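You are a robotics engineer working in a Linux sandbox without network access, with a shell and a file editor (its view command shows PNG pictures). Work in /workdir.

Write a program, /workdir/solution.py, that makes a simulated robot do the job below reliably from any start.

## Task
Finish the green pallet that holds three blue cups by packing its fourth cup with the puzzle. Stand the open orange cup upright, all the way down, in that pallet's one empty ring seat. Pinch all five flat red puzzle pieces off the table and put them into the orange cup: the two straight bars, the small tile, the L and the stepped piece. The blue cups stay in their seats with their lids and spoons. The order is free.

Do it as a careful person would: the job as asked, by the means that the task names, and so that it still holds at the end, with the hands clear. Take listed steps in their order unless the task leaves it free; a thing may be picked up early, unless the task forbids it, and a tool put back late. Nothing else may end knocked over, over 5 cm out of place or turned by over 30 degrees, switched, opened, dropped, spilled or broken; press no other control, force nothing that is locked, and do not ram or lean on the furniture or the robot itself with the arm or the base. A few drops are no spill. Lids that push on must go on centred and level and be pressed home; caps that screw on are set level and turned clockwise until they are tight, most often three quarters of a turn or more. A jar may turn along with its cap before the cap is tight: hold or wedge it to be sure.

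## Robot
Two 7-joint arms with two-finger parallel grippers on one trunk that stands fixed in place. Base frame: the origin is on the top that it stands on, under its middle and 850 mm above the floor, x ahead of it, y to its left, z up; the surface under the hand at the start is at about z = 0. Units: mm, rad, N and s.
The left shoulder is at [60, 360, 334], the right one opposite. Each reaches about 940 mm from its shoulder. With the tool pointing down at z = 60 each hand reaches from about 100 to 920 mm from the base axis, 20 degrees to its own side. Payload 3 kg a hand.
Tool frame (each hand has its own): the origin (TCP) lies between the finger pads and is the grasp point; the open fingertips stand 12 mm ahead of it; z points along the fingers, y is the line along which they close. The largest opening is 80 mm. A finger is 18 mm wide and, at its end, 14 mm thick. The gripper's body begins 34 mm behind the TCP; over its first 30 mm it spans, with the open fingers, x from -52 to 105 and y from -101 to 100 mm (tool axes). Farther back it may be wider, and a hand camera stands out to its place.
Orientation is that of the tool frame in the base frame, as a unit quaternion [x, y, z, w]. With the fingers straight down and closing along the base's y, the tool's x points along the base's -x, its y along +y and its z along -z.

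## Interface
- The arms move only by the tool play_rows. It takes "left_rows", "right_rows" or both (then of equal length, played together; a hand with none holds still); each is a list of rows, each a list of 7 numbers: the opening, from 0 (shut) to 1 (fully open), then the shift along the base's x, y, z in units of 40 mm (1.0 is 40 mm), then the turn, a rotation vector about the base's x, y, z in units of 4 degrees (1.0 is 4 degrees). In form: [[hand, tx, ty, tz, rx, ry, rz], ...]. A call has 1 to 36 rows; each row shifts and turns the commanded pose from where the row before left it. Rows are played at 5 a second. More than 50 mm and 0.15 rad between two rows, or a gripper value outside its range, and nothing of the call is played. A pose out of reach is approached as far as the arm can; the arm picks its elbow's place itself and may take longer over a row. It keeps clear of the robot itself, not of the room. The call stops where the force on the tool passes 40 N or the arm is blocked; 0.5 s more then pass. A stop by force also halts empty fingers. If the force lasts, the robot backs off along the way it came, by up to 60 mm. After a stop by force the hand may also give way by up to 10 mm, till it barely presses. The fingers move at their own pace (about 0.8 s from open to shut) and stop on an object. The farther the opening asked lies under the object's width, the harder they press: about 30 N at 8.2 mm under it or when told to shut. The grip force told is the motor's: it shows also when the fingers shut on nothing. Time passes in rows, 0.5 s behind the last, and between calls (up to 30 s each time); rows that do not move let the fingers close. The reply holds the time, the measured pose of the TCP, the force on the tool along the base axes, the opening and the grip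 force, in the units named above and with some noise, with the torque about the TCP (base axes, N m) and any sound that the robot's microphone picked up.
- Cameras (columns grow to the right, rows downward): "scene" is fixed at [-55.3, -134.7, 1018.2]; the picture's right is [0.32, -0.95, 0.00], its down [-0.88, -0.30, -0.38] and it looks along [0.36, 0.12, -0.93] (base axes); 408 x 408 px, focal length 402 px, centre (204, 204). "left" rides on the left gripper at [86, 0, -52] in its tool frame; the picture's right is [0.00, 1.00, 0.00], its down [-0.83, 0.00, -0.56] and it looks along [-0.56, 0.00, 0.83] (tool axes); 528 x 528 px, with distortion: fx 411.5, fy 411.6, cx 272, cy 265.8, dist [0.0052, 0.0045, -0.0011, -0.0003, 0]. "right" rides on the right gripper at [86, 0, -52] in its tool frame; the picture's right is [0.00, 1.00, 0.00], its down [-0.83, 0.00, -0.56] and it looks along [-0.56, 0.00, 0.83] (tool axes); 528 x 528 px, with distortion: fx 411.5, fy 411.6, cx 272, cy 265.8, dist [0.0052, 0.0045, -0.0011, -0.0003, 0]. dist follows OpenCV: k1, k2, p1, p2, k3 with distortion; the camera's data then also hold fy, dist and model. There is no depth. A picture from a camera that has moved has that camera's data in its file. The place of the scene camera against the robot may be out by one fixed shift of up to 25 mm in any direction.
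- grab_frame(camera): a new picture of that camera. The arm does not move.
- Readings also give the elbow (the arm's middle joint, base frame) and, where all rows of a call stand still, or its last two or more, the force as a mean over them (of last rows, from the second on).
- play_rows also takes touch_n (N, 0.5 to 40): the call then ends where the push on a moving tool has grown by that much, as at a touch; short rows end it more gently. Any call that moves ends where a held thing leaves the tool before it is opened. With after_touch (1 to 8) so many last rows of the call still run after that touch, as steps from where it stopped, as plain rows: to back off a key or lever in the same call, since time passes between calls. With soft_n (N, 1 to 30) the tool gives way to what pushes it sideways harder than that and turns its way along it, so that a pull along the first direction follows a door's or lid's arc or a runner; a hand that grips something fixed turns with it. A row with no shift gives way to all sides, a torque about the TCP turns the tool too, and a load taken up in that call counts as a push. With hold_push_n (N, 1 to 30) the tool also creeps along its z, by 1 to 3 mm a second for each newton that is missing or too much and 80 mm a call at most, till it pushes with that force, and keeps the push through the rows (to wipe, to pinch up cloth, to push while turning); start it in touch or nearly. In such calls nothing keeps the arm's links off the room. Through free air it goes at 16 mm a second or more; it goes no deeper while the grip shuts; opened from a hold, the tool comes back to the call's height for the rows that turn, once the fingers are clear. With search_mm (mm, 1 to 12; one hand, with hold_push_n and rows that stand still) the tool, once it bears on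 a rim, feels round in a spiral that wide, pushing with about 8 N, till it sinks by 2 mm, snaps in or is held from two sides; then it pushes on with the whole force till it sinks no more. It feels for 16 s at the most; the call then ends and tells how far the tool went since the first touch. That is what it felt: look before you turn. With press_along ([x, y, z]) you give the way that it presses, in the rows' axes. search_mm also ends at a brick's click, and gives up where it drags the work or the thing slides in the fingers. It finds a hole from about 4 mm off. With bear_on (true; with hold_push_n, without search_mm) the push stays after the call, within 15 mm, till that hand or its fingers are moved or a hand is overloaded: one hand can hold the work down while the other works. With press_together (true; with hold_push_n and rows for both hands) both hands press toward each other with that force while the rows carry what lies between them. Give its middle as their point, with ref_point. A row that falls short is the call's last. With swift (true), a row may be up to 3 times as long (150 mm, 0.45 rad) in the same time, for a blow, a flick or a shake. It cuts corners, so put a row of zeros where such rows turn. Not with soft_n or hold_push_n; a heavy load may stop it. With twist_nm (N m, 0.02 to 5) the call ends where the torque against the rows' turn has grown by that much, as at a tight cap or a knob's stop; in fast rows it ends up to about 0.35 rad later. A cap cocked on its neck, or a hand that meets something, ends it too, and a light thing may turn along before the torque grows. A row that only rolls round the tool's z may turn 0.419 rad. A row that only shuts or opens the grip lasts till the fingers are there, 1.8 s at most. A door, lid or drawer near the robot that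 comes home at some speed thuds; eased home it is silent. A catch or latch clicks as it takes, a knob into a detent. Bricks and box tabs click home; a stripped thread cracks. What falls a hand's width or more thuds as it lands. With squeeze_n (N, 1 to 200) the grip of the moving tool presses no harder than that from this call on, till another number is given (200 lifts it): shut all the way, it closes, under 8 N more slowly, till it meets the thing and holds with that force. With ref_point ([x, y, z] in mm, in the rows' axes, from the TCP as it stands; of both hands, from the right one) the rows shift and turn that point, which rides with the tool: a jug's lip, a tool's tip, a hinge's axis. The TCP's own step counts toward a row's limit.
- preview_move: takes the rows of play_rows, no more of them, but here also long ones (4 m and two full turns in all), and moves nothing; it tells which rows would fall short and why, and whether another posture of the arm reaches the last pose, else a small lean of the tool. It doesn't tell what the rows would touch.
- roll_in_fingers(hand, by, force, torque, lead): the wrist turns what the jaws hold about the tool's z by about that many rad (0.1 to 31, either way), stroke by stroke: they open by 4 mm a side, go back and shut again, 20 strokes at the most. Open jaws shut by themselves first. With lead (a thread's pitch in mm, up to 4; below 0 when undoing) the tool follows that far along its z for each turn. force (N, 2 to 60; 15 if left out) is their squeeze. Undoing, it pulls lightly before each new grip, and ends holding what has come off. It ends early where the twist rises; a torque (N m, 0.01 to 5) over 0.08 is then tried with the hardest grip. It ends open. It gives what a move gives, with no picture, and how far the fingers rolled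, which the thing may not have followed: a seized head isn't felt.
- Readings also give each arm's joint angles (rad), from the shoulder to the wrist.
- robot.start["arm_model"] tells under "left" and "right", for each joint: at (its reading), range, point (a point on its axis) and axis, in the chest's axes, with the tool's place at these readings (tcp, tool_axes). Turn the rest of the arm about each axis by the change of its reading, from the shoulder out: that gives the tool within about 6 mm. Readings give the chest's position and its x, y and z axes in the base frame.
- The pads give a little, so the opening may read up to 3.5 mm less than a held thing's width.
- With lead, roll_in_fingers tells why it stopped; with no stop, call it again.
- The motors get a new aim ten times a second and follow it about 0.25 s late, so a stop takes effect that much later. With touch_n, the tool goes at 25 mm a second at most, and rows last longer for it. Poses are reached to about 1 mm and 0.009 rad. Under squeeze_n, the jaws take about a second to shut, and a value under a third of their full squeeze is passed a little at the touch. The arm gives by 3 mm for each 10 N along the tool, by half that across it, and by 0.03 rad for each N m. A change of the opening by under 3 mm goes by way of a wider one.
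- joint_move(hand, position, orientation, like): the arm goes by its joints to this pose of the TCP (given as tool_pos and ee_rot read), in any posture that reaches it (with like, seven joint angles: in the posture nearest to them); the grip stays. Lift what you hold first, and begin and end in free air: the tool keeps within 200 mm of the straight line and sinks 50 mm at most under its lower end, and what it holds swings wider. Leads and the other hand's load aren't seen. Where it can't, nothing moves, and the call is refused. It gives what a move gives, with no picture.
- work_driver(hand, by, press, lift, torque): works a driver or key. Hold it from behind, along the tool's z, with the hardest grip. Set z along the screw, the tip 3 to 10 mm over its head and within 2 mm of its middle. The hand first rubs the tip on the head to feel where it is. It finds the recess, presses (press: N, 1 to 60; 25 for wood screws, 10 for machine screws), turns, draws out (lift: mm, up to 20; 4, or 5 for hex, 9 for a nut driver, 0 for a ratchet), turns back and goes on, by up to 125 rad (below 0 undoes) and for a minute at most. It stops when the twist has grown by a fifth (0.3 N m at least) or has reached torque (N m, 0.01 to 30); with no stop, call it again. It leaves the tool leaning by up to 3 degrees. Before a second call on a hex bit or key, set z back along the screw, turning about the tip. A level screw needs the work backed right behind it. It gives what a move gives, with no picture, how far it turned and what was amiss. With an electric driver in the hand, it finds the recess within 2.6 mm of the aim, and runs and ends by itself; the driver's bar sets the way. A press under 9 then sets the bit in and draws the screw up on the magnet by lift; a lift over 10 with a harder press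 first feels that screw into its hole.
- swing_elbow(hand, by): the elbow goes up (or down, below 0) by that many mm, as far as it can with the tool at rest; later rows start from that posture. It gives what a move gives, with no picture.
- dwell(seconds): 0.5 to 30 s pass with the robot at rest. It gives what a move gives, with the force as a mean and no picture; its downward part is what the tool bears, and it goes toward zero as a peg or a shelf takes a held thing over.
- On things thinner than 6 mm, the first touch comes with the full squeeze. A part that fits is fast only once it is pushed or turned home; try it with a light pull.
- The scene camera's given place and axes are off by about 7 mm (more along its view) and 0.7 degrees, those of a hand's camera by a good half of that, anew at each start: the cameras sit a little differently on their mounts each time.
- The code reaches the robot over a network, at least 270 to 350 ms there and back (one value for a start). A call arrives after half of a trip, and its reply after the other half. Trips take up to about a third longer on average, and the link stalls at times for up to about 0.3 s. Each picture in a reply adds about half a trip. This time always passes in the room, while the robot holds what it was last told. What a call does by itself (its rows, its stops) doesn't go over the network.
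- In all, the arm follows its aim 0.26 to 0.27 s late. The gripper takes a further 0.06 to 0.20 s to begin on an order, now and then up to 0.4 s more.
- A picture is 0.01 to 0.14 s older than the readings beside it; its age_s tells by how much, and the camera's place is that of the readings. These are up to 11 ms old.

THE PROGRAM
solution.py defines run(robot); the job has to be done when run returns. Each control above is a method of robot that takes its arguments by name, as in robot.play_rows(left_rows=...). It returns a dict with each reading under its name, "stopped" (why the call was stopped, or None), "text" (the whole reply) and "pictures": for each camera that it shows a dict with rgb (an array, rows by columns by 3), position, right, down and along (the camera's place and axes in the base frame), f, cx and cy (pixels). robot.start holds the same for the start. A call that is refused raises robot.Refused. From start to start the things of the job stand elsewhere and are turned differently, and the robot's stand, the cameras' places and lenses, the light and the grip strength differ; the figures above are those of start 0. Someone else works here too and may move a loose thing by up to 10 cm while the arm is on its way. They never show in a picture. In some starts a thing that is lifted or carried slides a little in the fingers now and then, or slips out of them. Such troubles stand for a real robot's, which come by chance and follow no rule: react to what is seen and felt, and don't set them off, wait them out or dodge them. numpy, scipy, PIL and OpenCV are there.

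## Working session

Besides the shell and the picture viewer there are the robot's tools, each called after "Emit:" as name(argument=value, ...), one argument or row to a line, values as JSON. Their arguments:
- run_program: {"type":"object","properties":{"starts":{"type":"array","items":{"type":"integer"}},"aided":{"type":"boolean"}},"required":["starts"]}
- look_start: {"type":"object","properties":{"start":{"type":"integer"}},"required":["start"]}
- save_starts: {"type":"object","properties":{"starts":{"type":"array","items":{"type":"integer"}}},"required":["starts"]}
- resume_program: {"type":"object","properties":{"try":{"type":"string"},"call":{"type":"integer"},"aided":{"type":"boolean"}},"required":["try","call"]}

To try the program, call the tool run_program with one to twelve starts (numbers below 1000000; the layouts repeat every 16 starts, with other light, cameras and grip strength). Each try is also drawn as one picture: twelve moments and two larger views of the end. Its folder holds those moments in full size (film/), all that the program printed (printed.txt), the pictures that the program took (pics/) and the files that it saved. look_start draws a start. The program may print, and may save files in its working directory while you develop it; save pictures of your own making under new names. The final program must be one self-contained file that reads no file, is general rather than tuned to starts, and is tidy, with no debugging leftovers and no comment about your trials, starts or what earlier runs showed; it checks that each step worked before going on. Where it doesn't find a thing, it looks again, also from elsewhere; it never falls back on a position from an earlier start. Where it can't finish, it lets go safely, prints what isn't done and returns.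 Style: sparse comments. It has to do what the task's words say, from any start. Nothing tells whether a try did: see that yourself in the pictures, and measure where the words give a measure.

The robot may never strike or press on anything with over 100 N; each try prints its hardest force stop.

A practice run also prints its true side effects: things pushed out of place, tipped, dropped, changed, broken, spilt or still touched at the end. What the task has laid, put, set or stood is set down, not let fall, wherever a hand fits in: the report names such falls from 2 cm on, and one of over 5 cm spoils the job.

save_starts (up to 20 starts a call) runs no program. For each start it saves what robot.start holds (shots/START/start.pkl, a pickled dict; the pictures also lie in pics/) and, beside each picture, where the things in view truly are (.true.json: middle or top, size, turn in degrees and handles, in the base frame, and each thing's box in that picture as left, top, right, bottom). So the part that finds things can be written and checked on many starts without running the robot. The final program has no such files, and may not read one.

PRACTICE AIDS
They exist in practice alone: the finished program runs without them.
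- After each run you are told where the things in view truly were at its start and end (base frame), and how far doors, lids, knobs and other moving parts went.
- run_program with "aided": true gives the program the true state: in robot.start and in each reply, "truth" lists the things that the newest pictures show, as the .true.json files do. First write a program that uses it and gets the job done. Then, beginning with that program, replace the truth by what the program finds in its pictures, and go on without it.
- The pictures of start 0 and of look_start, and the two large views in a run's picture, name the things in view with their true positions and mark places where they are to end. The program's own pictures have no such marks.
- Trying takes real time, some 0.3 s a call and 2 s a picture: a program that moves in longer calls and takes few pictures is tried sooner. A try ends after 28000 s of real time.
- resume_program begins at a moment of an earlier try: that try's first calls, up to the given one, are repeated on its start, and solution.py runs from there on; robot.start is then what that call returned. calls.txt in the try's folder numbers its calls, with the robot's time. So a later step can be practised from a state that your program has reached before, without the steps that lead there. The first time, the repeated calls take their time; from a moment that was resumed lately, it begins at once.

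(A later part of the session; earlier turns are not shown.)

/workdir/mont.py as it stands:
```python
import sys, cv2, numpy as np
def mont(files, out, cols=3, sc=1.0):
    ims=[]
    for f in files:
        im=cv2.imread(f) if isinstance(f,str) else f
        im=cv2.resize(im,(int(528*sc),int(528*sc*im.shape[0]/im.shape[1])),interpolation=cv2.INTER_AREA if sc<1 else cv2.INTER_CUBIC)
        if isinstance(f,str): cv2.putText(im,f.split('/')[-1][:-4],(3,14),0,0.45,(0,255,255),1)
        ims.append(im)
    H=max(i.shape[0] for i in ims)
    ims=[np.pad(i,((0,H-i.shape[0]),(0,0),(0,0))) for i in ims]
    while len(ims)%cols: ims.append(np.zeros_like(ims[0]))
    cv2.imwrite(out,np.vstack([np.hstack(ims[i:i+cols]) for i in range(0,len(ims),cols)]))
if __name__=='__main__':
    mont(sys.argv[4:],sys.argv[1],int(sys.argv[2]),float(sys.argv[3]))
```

Emit:
run_program(
  starts=[3,8,10],
)

```text
start 3: the program ran to its end; ended at 422 s after 174 calls; force stops 0; side effects: none; picture: runs/011_start3/film.png
truly, at the start (base frame, mm): cup middle [361.0, -57.0, 48.0], turned 176.0 degrees; loaded pallet front right seat top [421.0, 190.0, 27.0], turned -90.0 degrees; L-shaped puzzle piece middle [429.0, -175.0, 3.0], turned 5.0 degrees; stepped puzzle piece middle [567.0, -439.0, 3.0], turned -136.0 degrees; puzzle tile middle [389.0, -439.0, 3.0], turned -7.0 degrees; puzzle bar middle [464.0, -402.0, 3.0], turned 133.0 degrees; puzzle bar middle [367.0, -207.0, 3.0], turned -5.0 degrees; suction tool middle [524.0, -558.0, 60.0], turned -152.0 degrees; coffee spoon middle [564.0, 152.0, 92.0], turned -66.0 degrees; lid stopper middle [523.0, 179.0, 131.0], turned to 0.0 degrees (shut 0.0, open 80.0); cup lid middle [538.0, 193.0, 119.0], turned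 -54.0 degrees; cup middle [540.0, 184.0, 75.0], turned -54.0 degrees; lid stopper middle [546.0, 285.0, 131.0], turned to 0.0 degrees (shut 0.0, open 80.0); cup pallet middle [250.0, -555.0, 25.0], turned -90.0 degrees; cup lid middle [533.0, 298.0, 119.0], turned 74.0 degrees; cup middle [537.0, 305.0, 75.0], turned 74.0 degrees
truly, at the end (base frame, mm): cup middle [412.0, 190.0, 75.0], turned 176.0 degrees; loaded pallet front right seat top [421.0, 190.0, 27.0], turned -90.0 degrees; L-shaped puzzle piece middle [422.0, 191.0, 58.0], turned 51.0 degrees; stepped puzzle piece middle [410.0, 188.0, 56.0], turned 39.0 degrees; puzzle bar middle [418.0, 193.0, 65.0], turned 166.0 degrees; cup pallet middle [250.0, -555.0, 25.0], turned -90.0 degrees
truly, parts that move: lid stopper turns from 0 (shut) to 80 (open) degrees: 0 at the start, 0 to 0 on the way, 0 at the end; lid stopper turns from 0 (shut) to 80 (open) degrees: 0 at the start, 0 to 0 on the way, 0 at the end; lid stopper turns from 0 (shut) to 80 (open) degrees: 0 at the start, 0 to 0 on the way, 0 at the end; lid stopper turns from 0 (shut) to 80 (open) degrees: 0 at the start, 0 to 0 on the way, 0 at the end
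Setback: the hand touched the cup
seated True packed 4 left 0

start 8: the program ran to its end; ended at 334 s after 136 calls; force stops 1, the hardest at 40 N; side effects: none; picture: runs/011_start8/film.png
truly, at the start (base frame, mm): cup middle [340.0, -17.0, 48.0], turned -20.0 degrees; loaded pallet front right seat top [398.0, 140.0, 27.0], turned -90.0 degrees; L-shaped puzzle piece middle [527.0, -392.0, 3.0], turned -143.0 degrees; stepped puzzle piece middle [398.0, -217.0, 3.0], turned 116.0 degrees; puzzle tile middle [393.0, -402.0, 3.0], turned -134.0 degrees; puzzle bar middle [444.0, -333.0, 3.0], turned 169.0 degrees; puzzle bar middle [530.0, -289.0, 3.0], turned -86.0 degrees; coffee spoon middle [541.0, 102.0, 92.0], turned -66.0 degrees; lid stopper middle [500.0, 130.0, 131.0], turned to 0.0 degrees (shut 0.0, open 80.0); cup lid middle [515.0, 143.0, 119.0], turned -54.0 degrees; lid stopper middle [523.0, 235.0, 131.0], turned to 0.0 degrees (shut 0.0, open 80.0); cup middle [517.0, 134.0, 75.0], turned -54.0 degrees; cup lid middle [510.0, 248.0, 119.0], turned 74.0 degrees; suction tool middle [525.0, -608.0, 60.0], turned -152.0 degrees; cup lid middle [395.0, 244.0, 119.0], turned 141.0 degrees; lid stopper middle [404.0, 263.0, 131.0], turned to 0.0 degrees (shut 0.0, open 80.0)
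truly, at the end (base frame, mm): cup middle [405.0, 134.0, 75.0], turned -35.0 degrees; loaded pallet front right seat top [398.0, 140.0, 27.0], turned -90.0 degrees; L-shaped puzzle piece middle [402.0, 143.0, 59.0], turned -82.0 degrees; puzzle bar middle [397.0, 138.0, 46.0], turned -139.0 degrees; suction tool middle [525.0, -608.0, 60.0], turned -152.0 degrees; cup pallet middle [250.0, -605.0, 25.0], turned -90.0 degrees
truly, parts that move: lid stopper turns from 0 (shut) to 80 (open) degrees: 0 at the start, 0 to 0 on the way, 0 at the end; lid stopper turns from 0 (shut) to 80 (open) degrees: 0 at the start, 0 to 0 on the way, 0 at the end; lid stopper turns from 0 (shut) to 80 (open) degrees: 0 at the start, 0 to 0 on the way, 0 at the end; lid stopper turns from 0 (shut) to 80 (open) degrees: 0 at the start, 0 to 0 on the way, 0 at the end; lid stopper turns from 0 (shut) to 80 (open) degrees: 0 at the start, 0 to 0 on the way, 0 at the end
seated True packed 5 left 0

start 10: the program ran to its end; ended at 379 s after 164 calls; force stops 0; side effects: none; picture: runs/011_start10/film.png
truly, at the start (base frame, mm): cup middle [278.0, -89.0, 48.0], turned -159.0 degrees; loaded pallet front right seat top [453.0, 127.0, 27.0], turned -90.0 degrees; L-shaped puzzle piece middle [569.0, -245.0, 3.0], turned 57.0 degrees; stepped puzzle piece middle [516.0, -327.0, 3.0], turned 12.0 degrees; puzzle tile middle [285.0, -359.0, 3.0], turned -11.0 degrees; puzzle bar middle [513.0, -166.0, 3.0], turned 61.0 degrees; puzzle bar middle [508.0, -402.0, 3.0], turned -86.0 degrees; coffee spoon middle [596.0, 89.0, 92.0], turned -66.0 degrees; lid stopper middle [555.0, 117.0, 131.0], turned to 0.0 degrees (shut 0.0, open 80.0); cup lid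 middle [570.0, 130.0, 119.0], turned -54.0 degrees; cup middle [572.0, 121.0, 75.0], turned -54.0 degrees; lid stopper middle [578.0, 222.0, 131.0], turned to 0.0 degrees (shut 0.0, open 80.0); cup lid middle [565.0, 235.0, 119.0], turned 74.0 degrees; cup middle [569.0, 243.0, 75.0], turned 74.0 degrees; coffee spoon middle [580.0, 281.0, 92.0], turned 62.0 degrees; cup lid middle [450.0, 231.0, 119.0], turned 141.0 degrees
truly, at the end (base frame, mm): cup middle [447.0, 123.0, 75.0], turned -160.0 degrees; L-shaped puzzle piece middle [452.0, 122.0, 53.0], turned 108.0 degrees; puzzle bar middle [454.0, 128.0, 59.0], turned -44.0 degrees; suction tool middle [525.0, -558.0, 60.0], turned -152.0 degrees; cup pallet middle [250.0, -555.0, 25.0], turned -90.0 degrees
truly, parts that move: lid stopper turns from 0 (shut) to 80 (open) degrees: 0 at the start, 0 to 0 on the way, 0 at the end; lid stopper turns from 0 (shut) to 80 (open) degrees: 0 at the start, 0 to 0 on the way, 0 at the end; lid stopper turns from 0 (shut) to 80 (open) degrees: 0 at the start, 0 to 0 on the way, 0 at the end; lid stopper turns from 0 (shut) to 80 (open) degrees: 0 at the start, 0 to 0 on the way, 0 at the end
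Setback: a move ended early (stopped in row 19 (right hand): the held thing left the tool; the commanded pose is now the measured one)
seated True packed 5 left 0
```

```bash
cd /workdir && cat > lg.sh <<'EOF'
#!/bin/bash
# compact log view: lg.sh run from to
sed -E 's/ q \[[^]]*\]//; s/\{.touch_n.: ([0-9.]+)\}/T\1/; s/\{.squeeze_n.: [0-9.]+\}/SQ/; s/ +/ /g; s/ cpu 0\.[0-9]//; s/\(right hand\): //; s/the force on the tool changed by as much.*/touch/' runs/$1/log.txt | grep -v -e '>> ' -e 'locate (red' | awk -v a=$2 -v b=$3 '{n=$0; sub(/^\[ */,"",n); n=n+0; if(n>=a&&n<=b)print}' | cut -c1-${4:-190}
EOF
chmod +x lg.sh; ./lg.sh 011_start8 26 82; grep -h STOP runs/011_start8/log.txt | grep -v 'changed by' | cut -c1-330; tail -qn1 runs/011_*/log.txt
```

```text
[ 26 52s 61r] grab right
[ 26 52s 61r] fit_mount () -> [-1.32 -0.94 -3.76 0.15 0.46 -0.1 ]
[ 26 52s 65r] locate (blue) -> (0.75, 0, [394.38 140.76 -0.78]) cpu 3.0
[ 26 52s 67r] locate (green) -> (0.53, 0, [ 250.89 -603.97 -0.16]) cpu 1.3
[ 26 52s 68r] locate (black) -> (0.66, 0, [ 524.3 -609.15 0.62]) cpu 1.1
[ 26 52s 69r] locate (black) -> (0.66, 0, [ 524.02 -608.89 0.98]) cpu 1.0
[ 26 52s 72r] fit_rim () -> (0.79, [331.99 -14.09 95. ])
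[ 26 52s 73r] fit_rim () -> (0.03, [ 213.95 -645.66 95. ])
[ 26 52s 74r] fit_rim () -> (0.04, [ 206.7 -551.49 95. ])
[ 26 52s 75r] fit_rim () -> (0.04, [ 314.37 -649.83 95. ])
[ 26 52s 75r] fit_loop () -> 342.00
[ 26 52s 75r] find_cup () -> ([331.99 -14.09 0. ], 342.00) cpu 3.8
[ 26 52s 75r] flat_things (red) -> ([ 394.57 -215.12 3. ], [ 392.7 -402.12 3. ], [ 521.53 -391.28 3. ], [ 443.72 -332.66 3. ], [ 529.81 -288.84 3. ])
[ 26 52s 78r] fit_piece () -> (0.89, Piece(stepped piece 398.0 -216.9 0.0 yaw 115.9)) cpu 1.6
[ 26 52s 80r] fit_piece () -> (0.86, Piece(tile 392.9 -401.9 0.0 yaw 225.3)) cpu 1.5
[ 26 52s 82r] fit_piece () -> (0.90, Piece(L 527.3 -391.4 0.0 yaw 217.4)) cpu 1.2
[ 26 52s 84r] fit_piece () -> (0.89, Piece(bar 444.0 -332.8 0.0 yaw 349.0)) cpu 1.2
[ 26 52s 86r] fit_piece () -> (0.89, Piece(bar 529.9 -288.8 0.0 yaw 94.4)) cpu 1.1
[ 26 52s 86r] flat_things (green) -> ([ 214.78 -179.92 3. ])
[ 26 52s 88r] locate (green) -> (0.85, 1, [ 215.29 -179.53 270. ]) cpu 1.2
[ 26 52s 88r] fit_piece () -> (0.85, Piece(tile 215.3 -179.5 0.0 yaw 270.0)) cpu 1.2
[ 26 52s 88r] survey () -> None cpu 21.3
[ 27 76s 103r] play r 24 [393.1 113.6 399.4] [54.5 6.4 0.1] F [0.6, 0.0, -0.3] gap 80.1 
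[ 28 76s 105r] grab right
[ 28 76s 110r] locate (blue) -> (0.81, 0, [394.98 138.73 -0.01]) cpu 3.5
[ 29 83s 113r] play r 7 [395.7 141.5 223.7] [56.2 21.9 -0.2] F [0.5, -0.3, -0.1] gap 80.1 
[ 30 83s 115r] grab right
[ 30 83s 115r] locate (green) -> (0.92, 0, [397.79 139.83 1.58])
[ 30 83s 115r] measure_seat () -> None cpu 3.9
[ 31 86s 118r] play r 9 [ 317.4 -111.7 312.4] [81.6 4.1 -0.1] F [0.5, -0.3, 0.5] gap 80.1 
[ 32 86s 120r] grab right
[ 33 90s 122r] play r 11 [351.6 11.5 330.9] [51.7 32.2 0.1] F [0.9, -0.3, 0.0] gap 80.1 
[ 34 90s 124r] grab right
[ 34 90s 124r] fit_rim () -> (0.76, [331.95 -14.16 95. ])
[ 34 90s 124r] fit_rim () -> (0.05, [380.31 108.88 95. ])
[ 34 90s 124r] fit_rim () -> (0.04, [371.7 75.8 95. ])
[ 34 90s 124r] fit_rim () -> (0.06, [483.05 105.86 95. ])
[ 34 90s 124r] fit_loop () -> 339.00
[ 34 90s 124r] find_cup () -> ([331.95 -14.16 0. ], 339.00)
[ 35 90s 126r] preview every row is in reach
[ 36 97s 129r] play r 18 [331.4 -61.7 158.9] [0. 0. 8.] F [-0.1, -0.4, -0.5] gap 31.6 
[ 37 97s 130r] grab right
[ 37 97s 131r] fit_rim () -> (0.82, [331.55 -14.6 95. ])
[ 37 97s 131r] hover_over_cup () -> ([331.55 -52.17 83. -0. 0. 7.97], [388.06 103.54 110. -15. 0. 7.97], arr(250, 3))
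[ 38 102s 135r] play r 19 T2.0 [332.1 -52.1 82.4] [0. 0. 8.] F [-0.2, 0.7, 0.5] gap 31.6 
[ 39 104s 137r] play r 3 SQ [331.6 -52.7 82.7] [ 0.1 -0.1 8.3] F [-0.6, 0.2, 0.0] gap 4.1 
[ 40 104s 139r] grab right
[ 41 107s 142r] play r 6 [332.5 -52.8 147.7] [ 0.1 -0. 7.7] F [0.2, 0.4, -0.5] gap 4.1 
[ 42 107s 143r] grab right
[ 43 111s 147r] play r 9 [388.6 104.3 146.6] [-14.9 0.1 8.1] F [-0.3, -0.2, 0.3] gap 4.1 
[ 44 111s 149r] grab right
[ 45 117s 157r] play r 26 T2.5 [388.8 103.7 110.7] [-15.3 0.2 8.1] F [-0.4, -0.4, 0.0] gap 4.1 STOP stopped in row 25 touch
[ 46 117s 160r] grab right
[ 47 120s 163r] play r 3 SQ [388.8 103.7 110.6] [-15.3 0.2 8.1] F [0.0, -0.2, -0.3] gap 18.3 
[ 48 122s 164r] play r 6 [386.7 93.9 180. ] [-15.3 0.2 8.1] F [-0.9, 0.2, 0.3] gap 18.3 
[ 49 125s 167r] play r 11 [371.7 130.9 263.1] [21.4 6.1 -0.1] F [0.3, 0.3, 0.4] gap 80.0 
[ 50 125s 169r] grab right
[ 51 130s 172r] play r 14 [406.8 112.9 263.5] [111.1 6.3 0. ] F [-1.0, -0.3, 0.5] gap 80.0 
[ 52 130s 174r] grab right
[ 52 130s 174r] fit_rim () -> (0.83, [397.71 138.18 123.81])
[ 52 130s 174r] check_seated () -> None
[ 52 130s 174r] seat_cup () -> None cpu 6.4
[ 53 130s 175r] preview every row is in reach
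[ 53 130s 175r] choose_pinch () -> (Pinch([ 392.9 -401.89 12. 45.31 0. 0. ] gap 38.0 w 24.0), ([407.45 113.24 263.81 110.99 6.23 0. ], [406.33 73.62 251.21 105.94 5.75 0. ], [405.21 33.99 23
[ 54 136s 180r] play r 16 [ 390.7 -401.2 64.6] [45.3 -0.1 -0. ] F [0.3, 0.3, 0.3] gap 37.8 
[ 55 136s 182r] grab right
[ 55 136s 183r] fit_piece () -> (0.85, Piece(tile 393.3 -401.9 0.0 yaw 225.3)) cpu 1.2
[ 56 143s 187r] play r 20 T3.0 [ 393.6 -402. 12.4] [45.3 -0.1 -0. ] F [-0.4, 0.7, -0.4] gap 37.8 STOP stopped in row 19 touch
[ 57 144s 188r] play r 2 [ 393.1 -402.5 13.7] [45.3 -0.1 -0. ] F [-0.2, -0.1, -0.5] gap 37.8 
[ 58 146s 191r] play r 3 SQ [ 393.2 -402.6 13.7] [45.3 -0.1 -0.1] F [-0.5, -0.2, -0.5] gap 23.0 
[ 59 148s 193r] play r 5 [ 392.6 -402.1 64.2] [45.3 -0.1 -0. ] F [-0.2, 0.1, 0.5] gap 23.0 
[ 59 148s 193r] pick_piece () -> [ 393.32 -402.36 13.52 45.28 -0.09 -0.09]
[ 59 148s 194r] plan_release () -> ([397.71 138.18 111. 110.87 0. 0. ], [ 0. 0. -11.])
[ 60 156s 203r] play r 30 [398. 140.5 182. ] [110.9 -0.2 -0. ] F [0.6, -0.3, -1.2] gap 23.0 
[ 61 156s 205r] grab right
[ 61 156s 206r] fit_rim () -> (0.51, [398.08 138.87 122. ])
[ 62 161s 212r] play r 19 T2.5 [398.7 138.9 112.2] [110.9 -0.2 -0. ] F [0.0, -0.5, 0.8] gap 23.0 
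[ 63 163s 214r] play r 3 SQ [398.7 138.9 112.3] [110.9 -0.2 -0. ] F [-0.2, 0.3, -0.4] gap 27.9 
[ 64 165s 216r] play r 6 [398.1 139.3 182.4] [110.9 -0.2 -0. ] F [0.0, -0.1, -0.9] gap 27.9 
[ 65 165s 218r] grab right
[ 65 165s 218r] put_in_cup () -> None
[ 66 165s 219r] preview every row is in reach
[ 66 165s 219r] choose_pinch () -> (Pinch([ 393.79 -208.1 12. 115.88 0. 0. ] gap 43.0 w 29.0), ([398.33 139.05 182.16 110.92 -0.12 -0.02], [397.82 100.48 173.03 111.47 -0.11 -0.02], [397.32 
[ 67 169s 222r] play r 12 [ 394.1 -209.1 66.7] [115.9 0.2 0. ] F [-0.7, -0.3, 1.0] gap 42.9 
[ 68 169s 223r] grab right
[ 68 169s 225r] fit_piece () -> (0.87, Piece(stepped piece 397.9 -216.8 0.0 yaw 115.9)) cpu 1.8
[ 69 177s 231r] play r 21 T3.0 [ 394.2 -207.2 12.4] [115.8 0.2 0. ] F [0.4, 0.5, -0.5] gap 42.9 STOP stopped in row 20 the force on the tool passed its limit at 40 N (the readings are from a
[ 70 178s 233r] play r 2 [ 394.4 -207.2 13.4] [115.8 0.2 0. ] F [-0.8, 0.2, -0.8] gap 42.9 
[ 71 180s 235r] play r 3 SQ [ 394.3 -207.2 13.3] [115.8 0.2 0. ] F [-0.1, 0.4, 0.4] gap 28.0 
[ 72 182s 237r] play r 5 [ 394.6 -207.7 63.2] [115.8 0.2 0. ] F [-0.1, -0.6, -0.3] gap 28.0 
[ 72 182s 237r] pick_piece () -> [ 394.29 -207.2 13.29 115.83 0.16 0.04]
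[ 72 182s 237r] plan_release () -> ([395.74 139.28 120. 150.87 0. 0. ], [ 2.25 0. -2. ])
[ 73 187s 244r] play r 22 [396.3 139.1 182.7] [150.6 0.1 -0.3] F [-1.1, 0.3, -0.4] gap 28.0 
[ 74 187s 246r] grab right
[ 74 187s 247r] fit_rim () -> (0.48, [399.5 139.94 122. ])
[ 75 192s 252r] play r 17 T2.5 [397.2 140.2 120.7] [150.9 0.1 -0. ] F [-0.3, 1.1, 0.9] gap 28.0 
[ 76 194s 254r] play r 3 SQ [397.1 140.2 120.8] [151. 0.1 -0. ] F [-0.9, -0.6, 0.0] gap 33.1 
[ 77 196s 256r] play r 6 [397. 140.4 181.9] [151. 0.1 -0. ] F [0.8, -0.3, 0.6] gap 33.1 
[ 78 196s 258r] grab right
[ 78 196s 258r] put_in_cup () -> None
[ 79 196s 259r] preview every row is in reach
[ 79 196s 259r] choose_pinch () -> (Pinch([ 443.97 -332.8 12. -10.99 0. 0. ] gap 31.0 w 17.0), ([397.17 140.46 181.96 150.99 0.09 -0.02], [401.42 97.44 174.51 136.26 0.08 -0.02], [405.68 54.
[ 80 203s 264r] play r 25 [ 443.2 -332.3 63.9] [-11. 0.2 -0.3] F [-0.1, -0.1, 0.8] gap 30.7 
[ 81 203s 265r] grab right
[ 81 203s 267r] fit_piece () -> (0.88, Piece(bar 444.1 -333.3 0.0 yaw 348.8)) cpu 1.6
[ 82 210s 273r] play r 20 T3.0 [ 444.1 -332.5 12.6] [-11. 0.1 0.2] F [0.1, -0.3, 0.0] gap 30.7 STOP stopped in row 20 touch
[ 69   177s  231r] play r 21 {'touch_n': 3.0} [ 394.2 -207.2   12.4] [115.8   0.2   0. ] F [0.4, 0.5, -0.5] gap 42.9 q [ 0.13  0.38  0.13  2.71 -0.74  0.08 -1.03] STOP stopped in row 20 (right hand): the force on the tool passed its limit at 40 N (the readings are from after the stop); the commanded pose is now the m
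[164   379s  484r] END cpu 55.976933297
[174   421s  531r] END cpu 56.31907177
[136   333s  421r] END cpu 45.093054224
```

View /workdir/runs/011_start8/film.png

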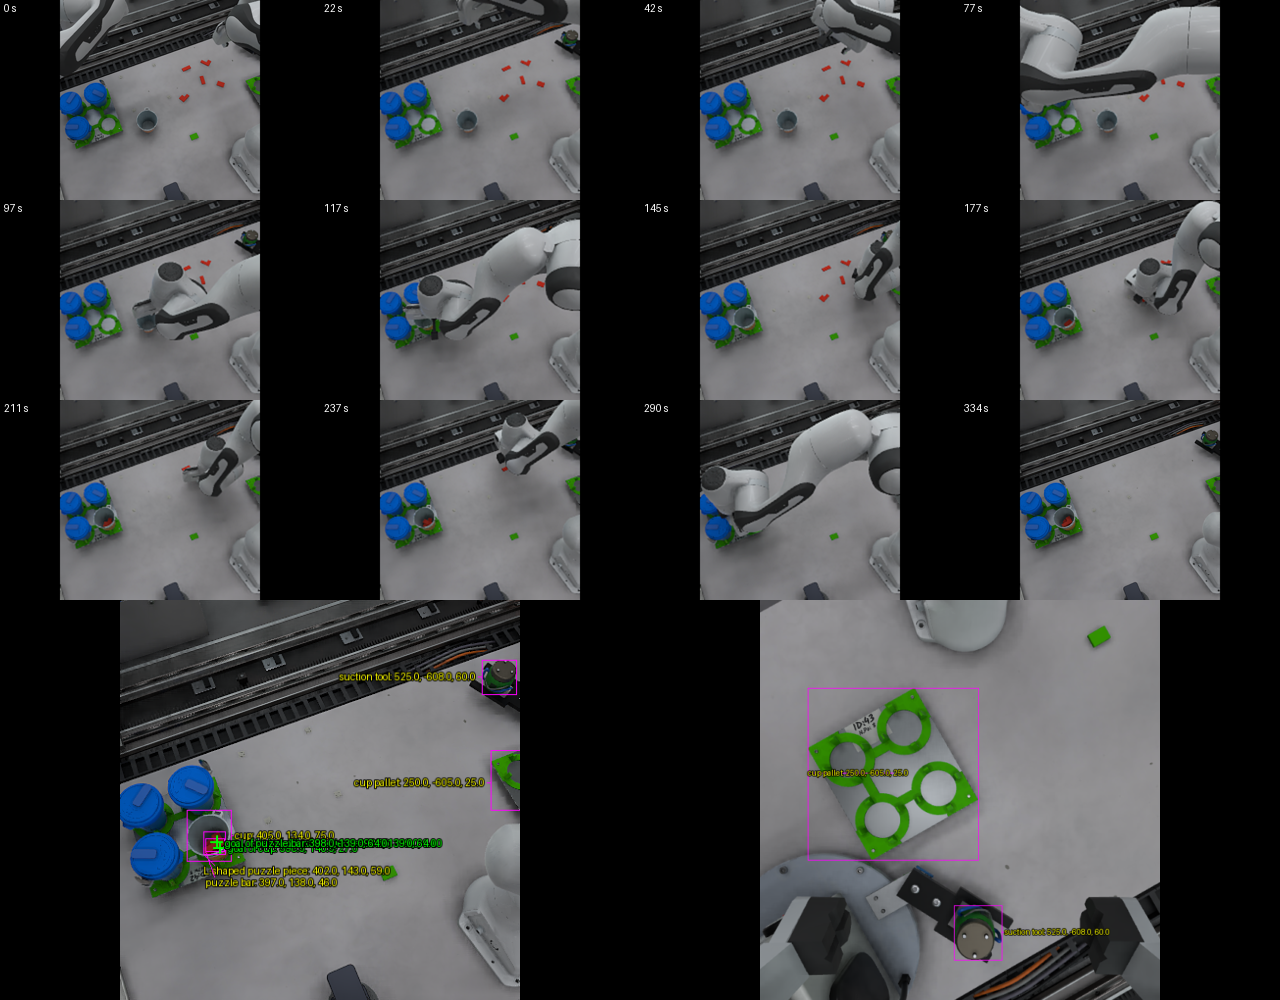

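```bash
cd /workdir && n=$(grep '!! put_in_cup' runs/011_start3/log.txt | head -1 | sed -E 's/^\[ *([0-9]+).*/\1/'); ./lg.sh 011_start3 $((n-9)) $((n+2)); echo; n=$(grep '!! ' runs/011_start10/log.txt | head -1 | sed -E 's/^\[ *([0-9]+).*/\1/'); ./lg.sh 011_start10 $((n-7)) $((n+2)) 260; grep 'fit_piece' runs/011_start10/log.txt | tail -8 | cut -c1-120; ls runs/011_start3/pics | grep right.png | tr '\n' ' '; grep -h heard runs/011_*/log.txt | sed -E 's/.*heard/heard/' | sort | uniq -c
```

```text
[ 79 204s 263r] preview every row is in reach
[ 79 204s 263r] choose_pinch () -> (Pinch([ 559.42 -445.66 12. 34.44 0. 0. ] gap 46.6 w 29.0), ([420.72 189.36 182.08 42.07 0.1 -0.18], [429.97 147.02 176.61 41.56 0.1 -0.17], [439.22 104.69
[ 80 210s 267r] play r 18 [ 556.8 -443.4 64. ] [34.3 -0.1 0.2] F [-0.2, -0.3, 0.2] gap 46.6 
[ 81 210s 269r] grab right
[ 81 210s 270r] fit_piece () -> (0.87, Piece(stepped piece 566.3 -439.1 0.0 yaw 224.3)) cpu 1.5
[ 82 217s 276r] play r 20 T3.0 [ 559.7 -446.2 12.3] [34.3 -0. 0.1] F [0.1, 0.3, 0.3] gap 46.2 STOP stopped in row 19 touch
[ 83 218s 278r] play r 2 [ 559.7 -446.3 12.3] [34.3 -0. 0.1] F [0.3, -0.2, 0.4] gap 46.2 
[ 84 221s 280r] play r 3 SQ [ 559.7 -446.4 12.3] [34.3 -0. 0.1] F [0.1, 0.2, 0.6] gap 28.2 
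[ 85 223s 283r] play r 5 [ 559. -445.7 63.6] [34.3 0.3 -0. ] F [-0.6, 0.0, 0.1] gap 27.9 
[ 85 223s 283r] pick_piece () -> [ 559.7 -446.3 12.59 34.3 -0.03 0.11]
[ 85 223s 283r] plan_release () -> ([419.9 187.77 118. 101.79 0. 0. ], [-1.5 0. -4. ])
[ 86 230s 292r] play r 34 [419.7 186.4 180. ] [102.1 0.1 -0.2] F [-0.6, -0.7, 0.0] gap 28.4 
[ 87 230s 294r] grab right
[ 87 230s 294r] fit_rim () -> (0.64, [420.23 189.51 122. ])
[ 88 234s 299r] play r 16 T2.5 [421.3 188.7 135. ] [102.1 0.1 -0.2] F [0.3, -0.5, -0.6] gap 27.9 STOP stopped in row 12 touch
[ 88 234s 299r] !! put_in_cup the hand touched the cup
[ 89 236s 301r] play r 4 [420.3 187.2 185.4] [102.1 0.1 -0.2] F [-0.4, 0.5, -0.7] gap 27.9 
[ 90 236s 302r] preview every row is in reach
[ 90 236s 302r] choose_pinch () -> (Pinch([ 418.82 -184.21 12. 5.19 0. 0. ] gap 28.0 w 14.0), ([420.77 188.13 185.16 102.09 0.11 -0.23], [420.55 146.76 175.7 91.32 0.09 -0.21], [420.34 105.3

[105 252s 328r] preview every row is in reach
[105 252s 328r] choose_pinch () -> (Pinch([ 508.64 -401.55 12. 94.47 0. 0. ] gap 31.0 w 17.0), ([460.11 117.76 182.16 105.88 -0.1 -0.21], [463.85 77.81 175.84 105.01 -0.09 -0.19], [467.58 37.86 169.52 104.13 -0.08 -0.18], [471.31 -2.08 163.2 103.25 -0.08 -0.16
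[106 257s 331r] play r 16 [ 506.9 -400.9 63.7] [94.5 -0. 0.2] F [0.9, 0.7, -0.6] gap 31.4 
[107 257s 333r] grab right
[107 257s 335r] fit_piece () -> (0.88, Piece(bar 508.0 -401.5 0.0 yaw 94.2)) cpu 1.8
[108 264s 339r] play r 20 T3.0 [ 507.8 -400.9 12.3] [94.5 -0. 0.2] F [-0.9, 1.3, 0.5] gap 31.4 STOP stopped in row 19 touch
[109 265s 340r] play r 2 [ 507.9 -401.1 12.3] [94.5 -0. 0.2] F [-0.2, 1.0, 0.2] gap 31.4 
[110 267s 342r] play r 3 SQ [ 507.8 -401.2 13.4] [94.5 -0. 0.2] F [-0.6, -0.1, 0.0] gap 16.4 
[111 269s 344r] play r 5 [ 508.6 -402.4 64. ] [94.5 0.2 0. ] F [0.4, 0.5, 0.1] gap 16.4 
[111 269s 344r] pick_piece () -> [ 507.82 -401.07 13.03 94.46 -0.01 0.16]
[111 269s 344r] plan_release () -> ([453.52 126.18 106. 136.01 0. 0. ], [ 0. 0. -16.])
[112 274s 349r] play r 30 [476.3 -97.6 146.9] [118.4 0.3 0.2] F [0.3, 0.0, -0.1] gap 0.1 STOP stopped in row 19 the held thing left the tool; the commanded pose is now the measured one heard: thud
[112 274s 349r] !! put_in_cup a move ended early (stopped in row 19 the held thing left the tool; the commanded pose is now the measured one)
[113 275s 351r] play r 4 [476.2 -98.1 197.6] [118.2 0.2 0.1] F [0.0, -0.3, 0.0] gap 0.1 
[114 277s 352r] play r 3 [476.7 -95.1 331.1] [118.3 0.3 0.2] F [0.2, 0.8, 1.0] gap 0.1 
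[ 68   164s  224r]    fit_piece () -> (0.88, Piece(bar 513.3 -165.5 0.0 yaw 240.8)) cpu 1.6
[ 81   195s  262r]    fit_piece () -> (0.88, Piece(stepped piece 516.5 -326.8 0.0 yaw 12.1)) cpu 1.4
[ 94   225s  296r]    fit_piece () -> (0.85, Piece(L 569.5 -244.4 0.0 yaw 57.5)) cpu 1.7
[107   257s  335r]    fit_piece () -> (0.88, Piece(bar 508.0 -401.5 0.0 yaw 94.2)) cpu 1.8
[132   307s  394r]    fit_piece () -> (0.89, Piece(bar 494.5 -178.1 0.0 yaw 279.5)) cpu 1.2
[132   307s  396r]    fit_piece () -> (0.86, Piece(tile 270.2 -192.6 0.0 yaw 270.0)) cpu 1.1
[135   320s  409r]    fit_piece () -> (0.88, Piece(bar 493.8 -178.1 0.0 yaw 279.4)) cpu 1.3
[164   379s  484r]    fit_piece () -> (0.86, Piece(tile 270.3 -192.1 0.0 yaw 270.0)) cpu 1.2
000_right.png 005_right.png 008_right.png 010_right.png 013_right.png 015_right.png 018_right.png 020_right.png 023_right.png 025_right.png 028_right.png 031_right.png 033_right.png 036_right.png 039_right.png 041_right.png 044_right.png 048_right.png 052_right.png 054_right.png 057_right.png 060_right.png 065_right.png 067_right.png 071_right.png 079_right.png 084_right.png 087_right.png 095_right.png 099_right.png 103_right.png 111_right.png 116_right.png 123_right.png 128_right.png 131_right.png 138_right.png 143_right.png 146_right.png 148_right.png 151_right.png 153_right.png 155_right.png 157_right.png 159_right.png 162_right.png 164_right.png 167_right.png 169_right.png 171_right.png 174_right.png 176_right.png 178_right.png 180_right.png 182_right.png 184_right.png 188_right.png 190_right.png 192_right.png 194_right.png 197_right.png 199_right.png 201_right.png 203_right.png 205_right.png 208_right.png       1 heard: thud
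```

```bash
cd /workdir && P=runs/011_start3/pics; python3 mont.py tmp/m2.png 4 0.72 $P/{044,048,052,054,057,095,099,103}_right.png
```

```text
(no output)
```

View /workdir/tmp/m2.png

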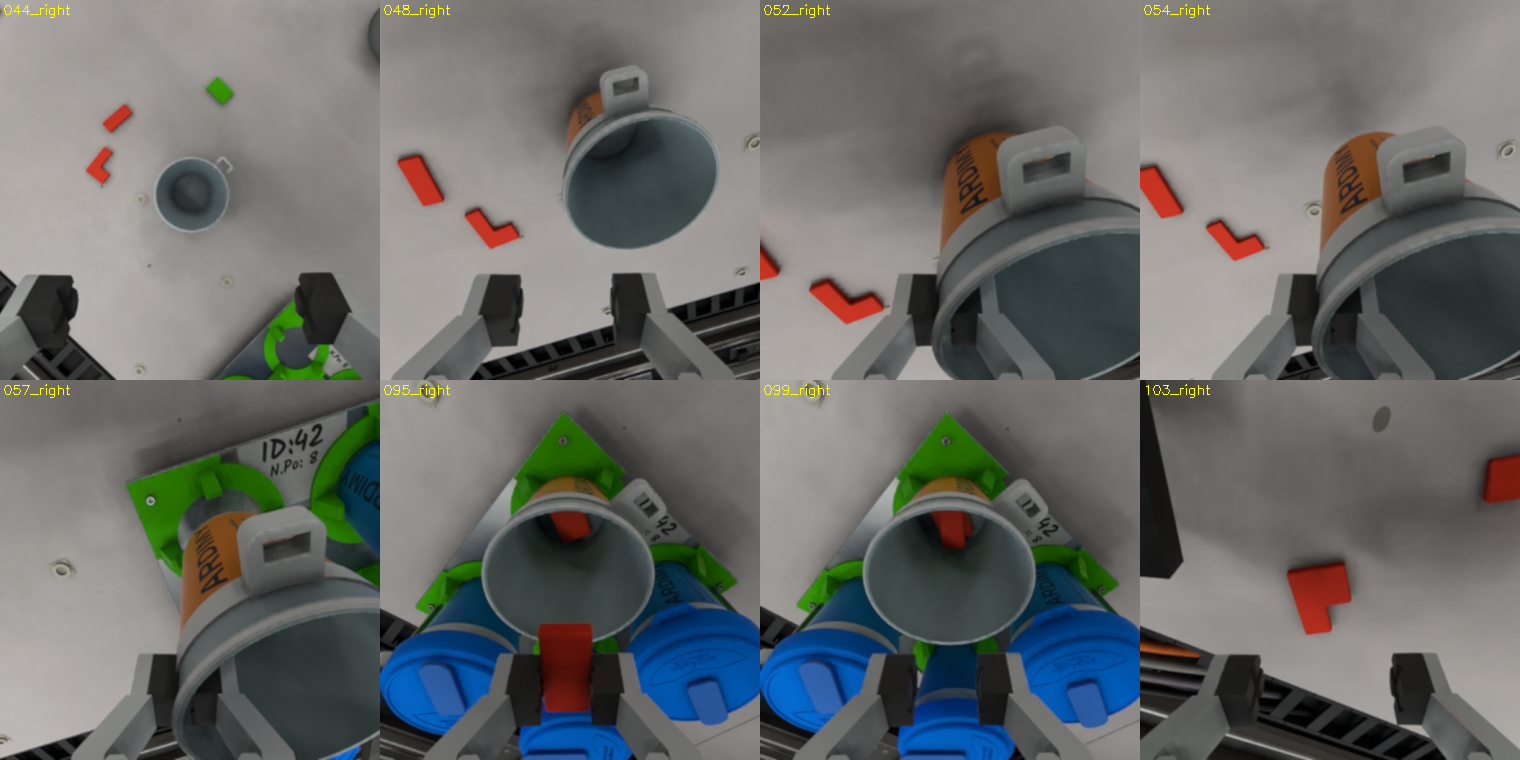

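```bash
cd /workdir && P=runs/011_start3/pics; python3 mont.py tmp/m2.png 3 0.8 $P/{111,116,128}_right.png; ./lg.sh 011_start3 90 92 150 | tail -3
```

```text
[ 91 242s 307r] play r 21 [ 418.1 -184.6 62.6] [5. 0.2 0.1] F [0.2, -0.6, -0.3] gap 28.1 
[ 92 242s 309r] grab right
[ 92 242s 310r] fit_piece () -> (0.86, Piece(L 427.8 -174.9 0.0 yaw 5.3)) cpu 1.4
```

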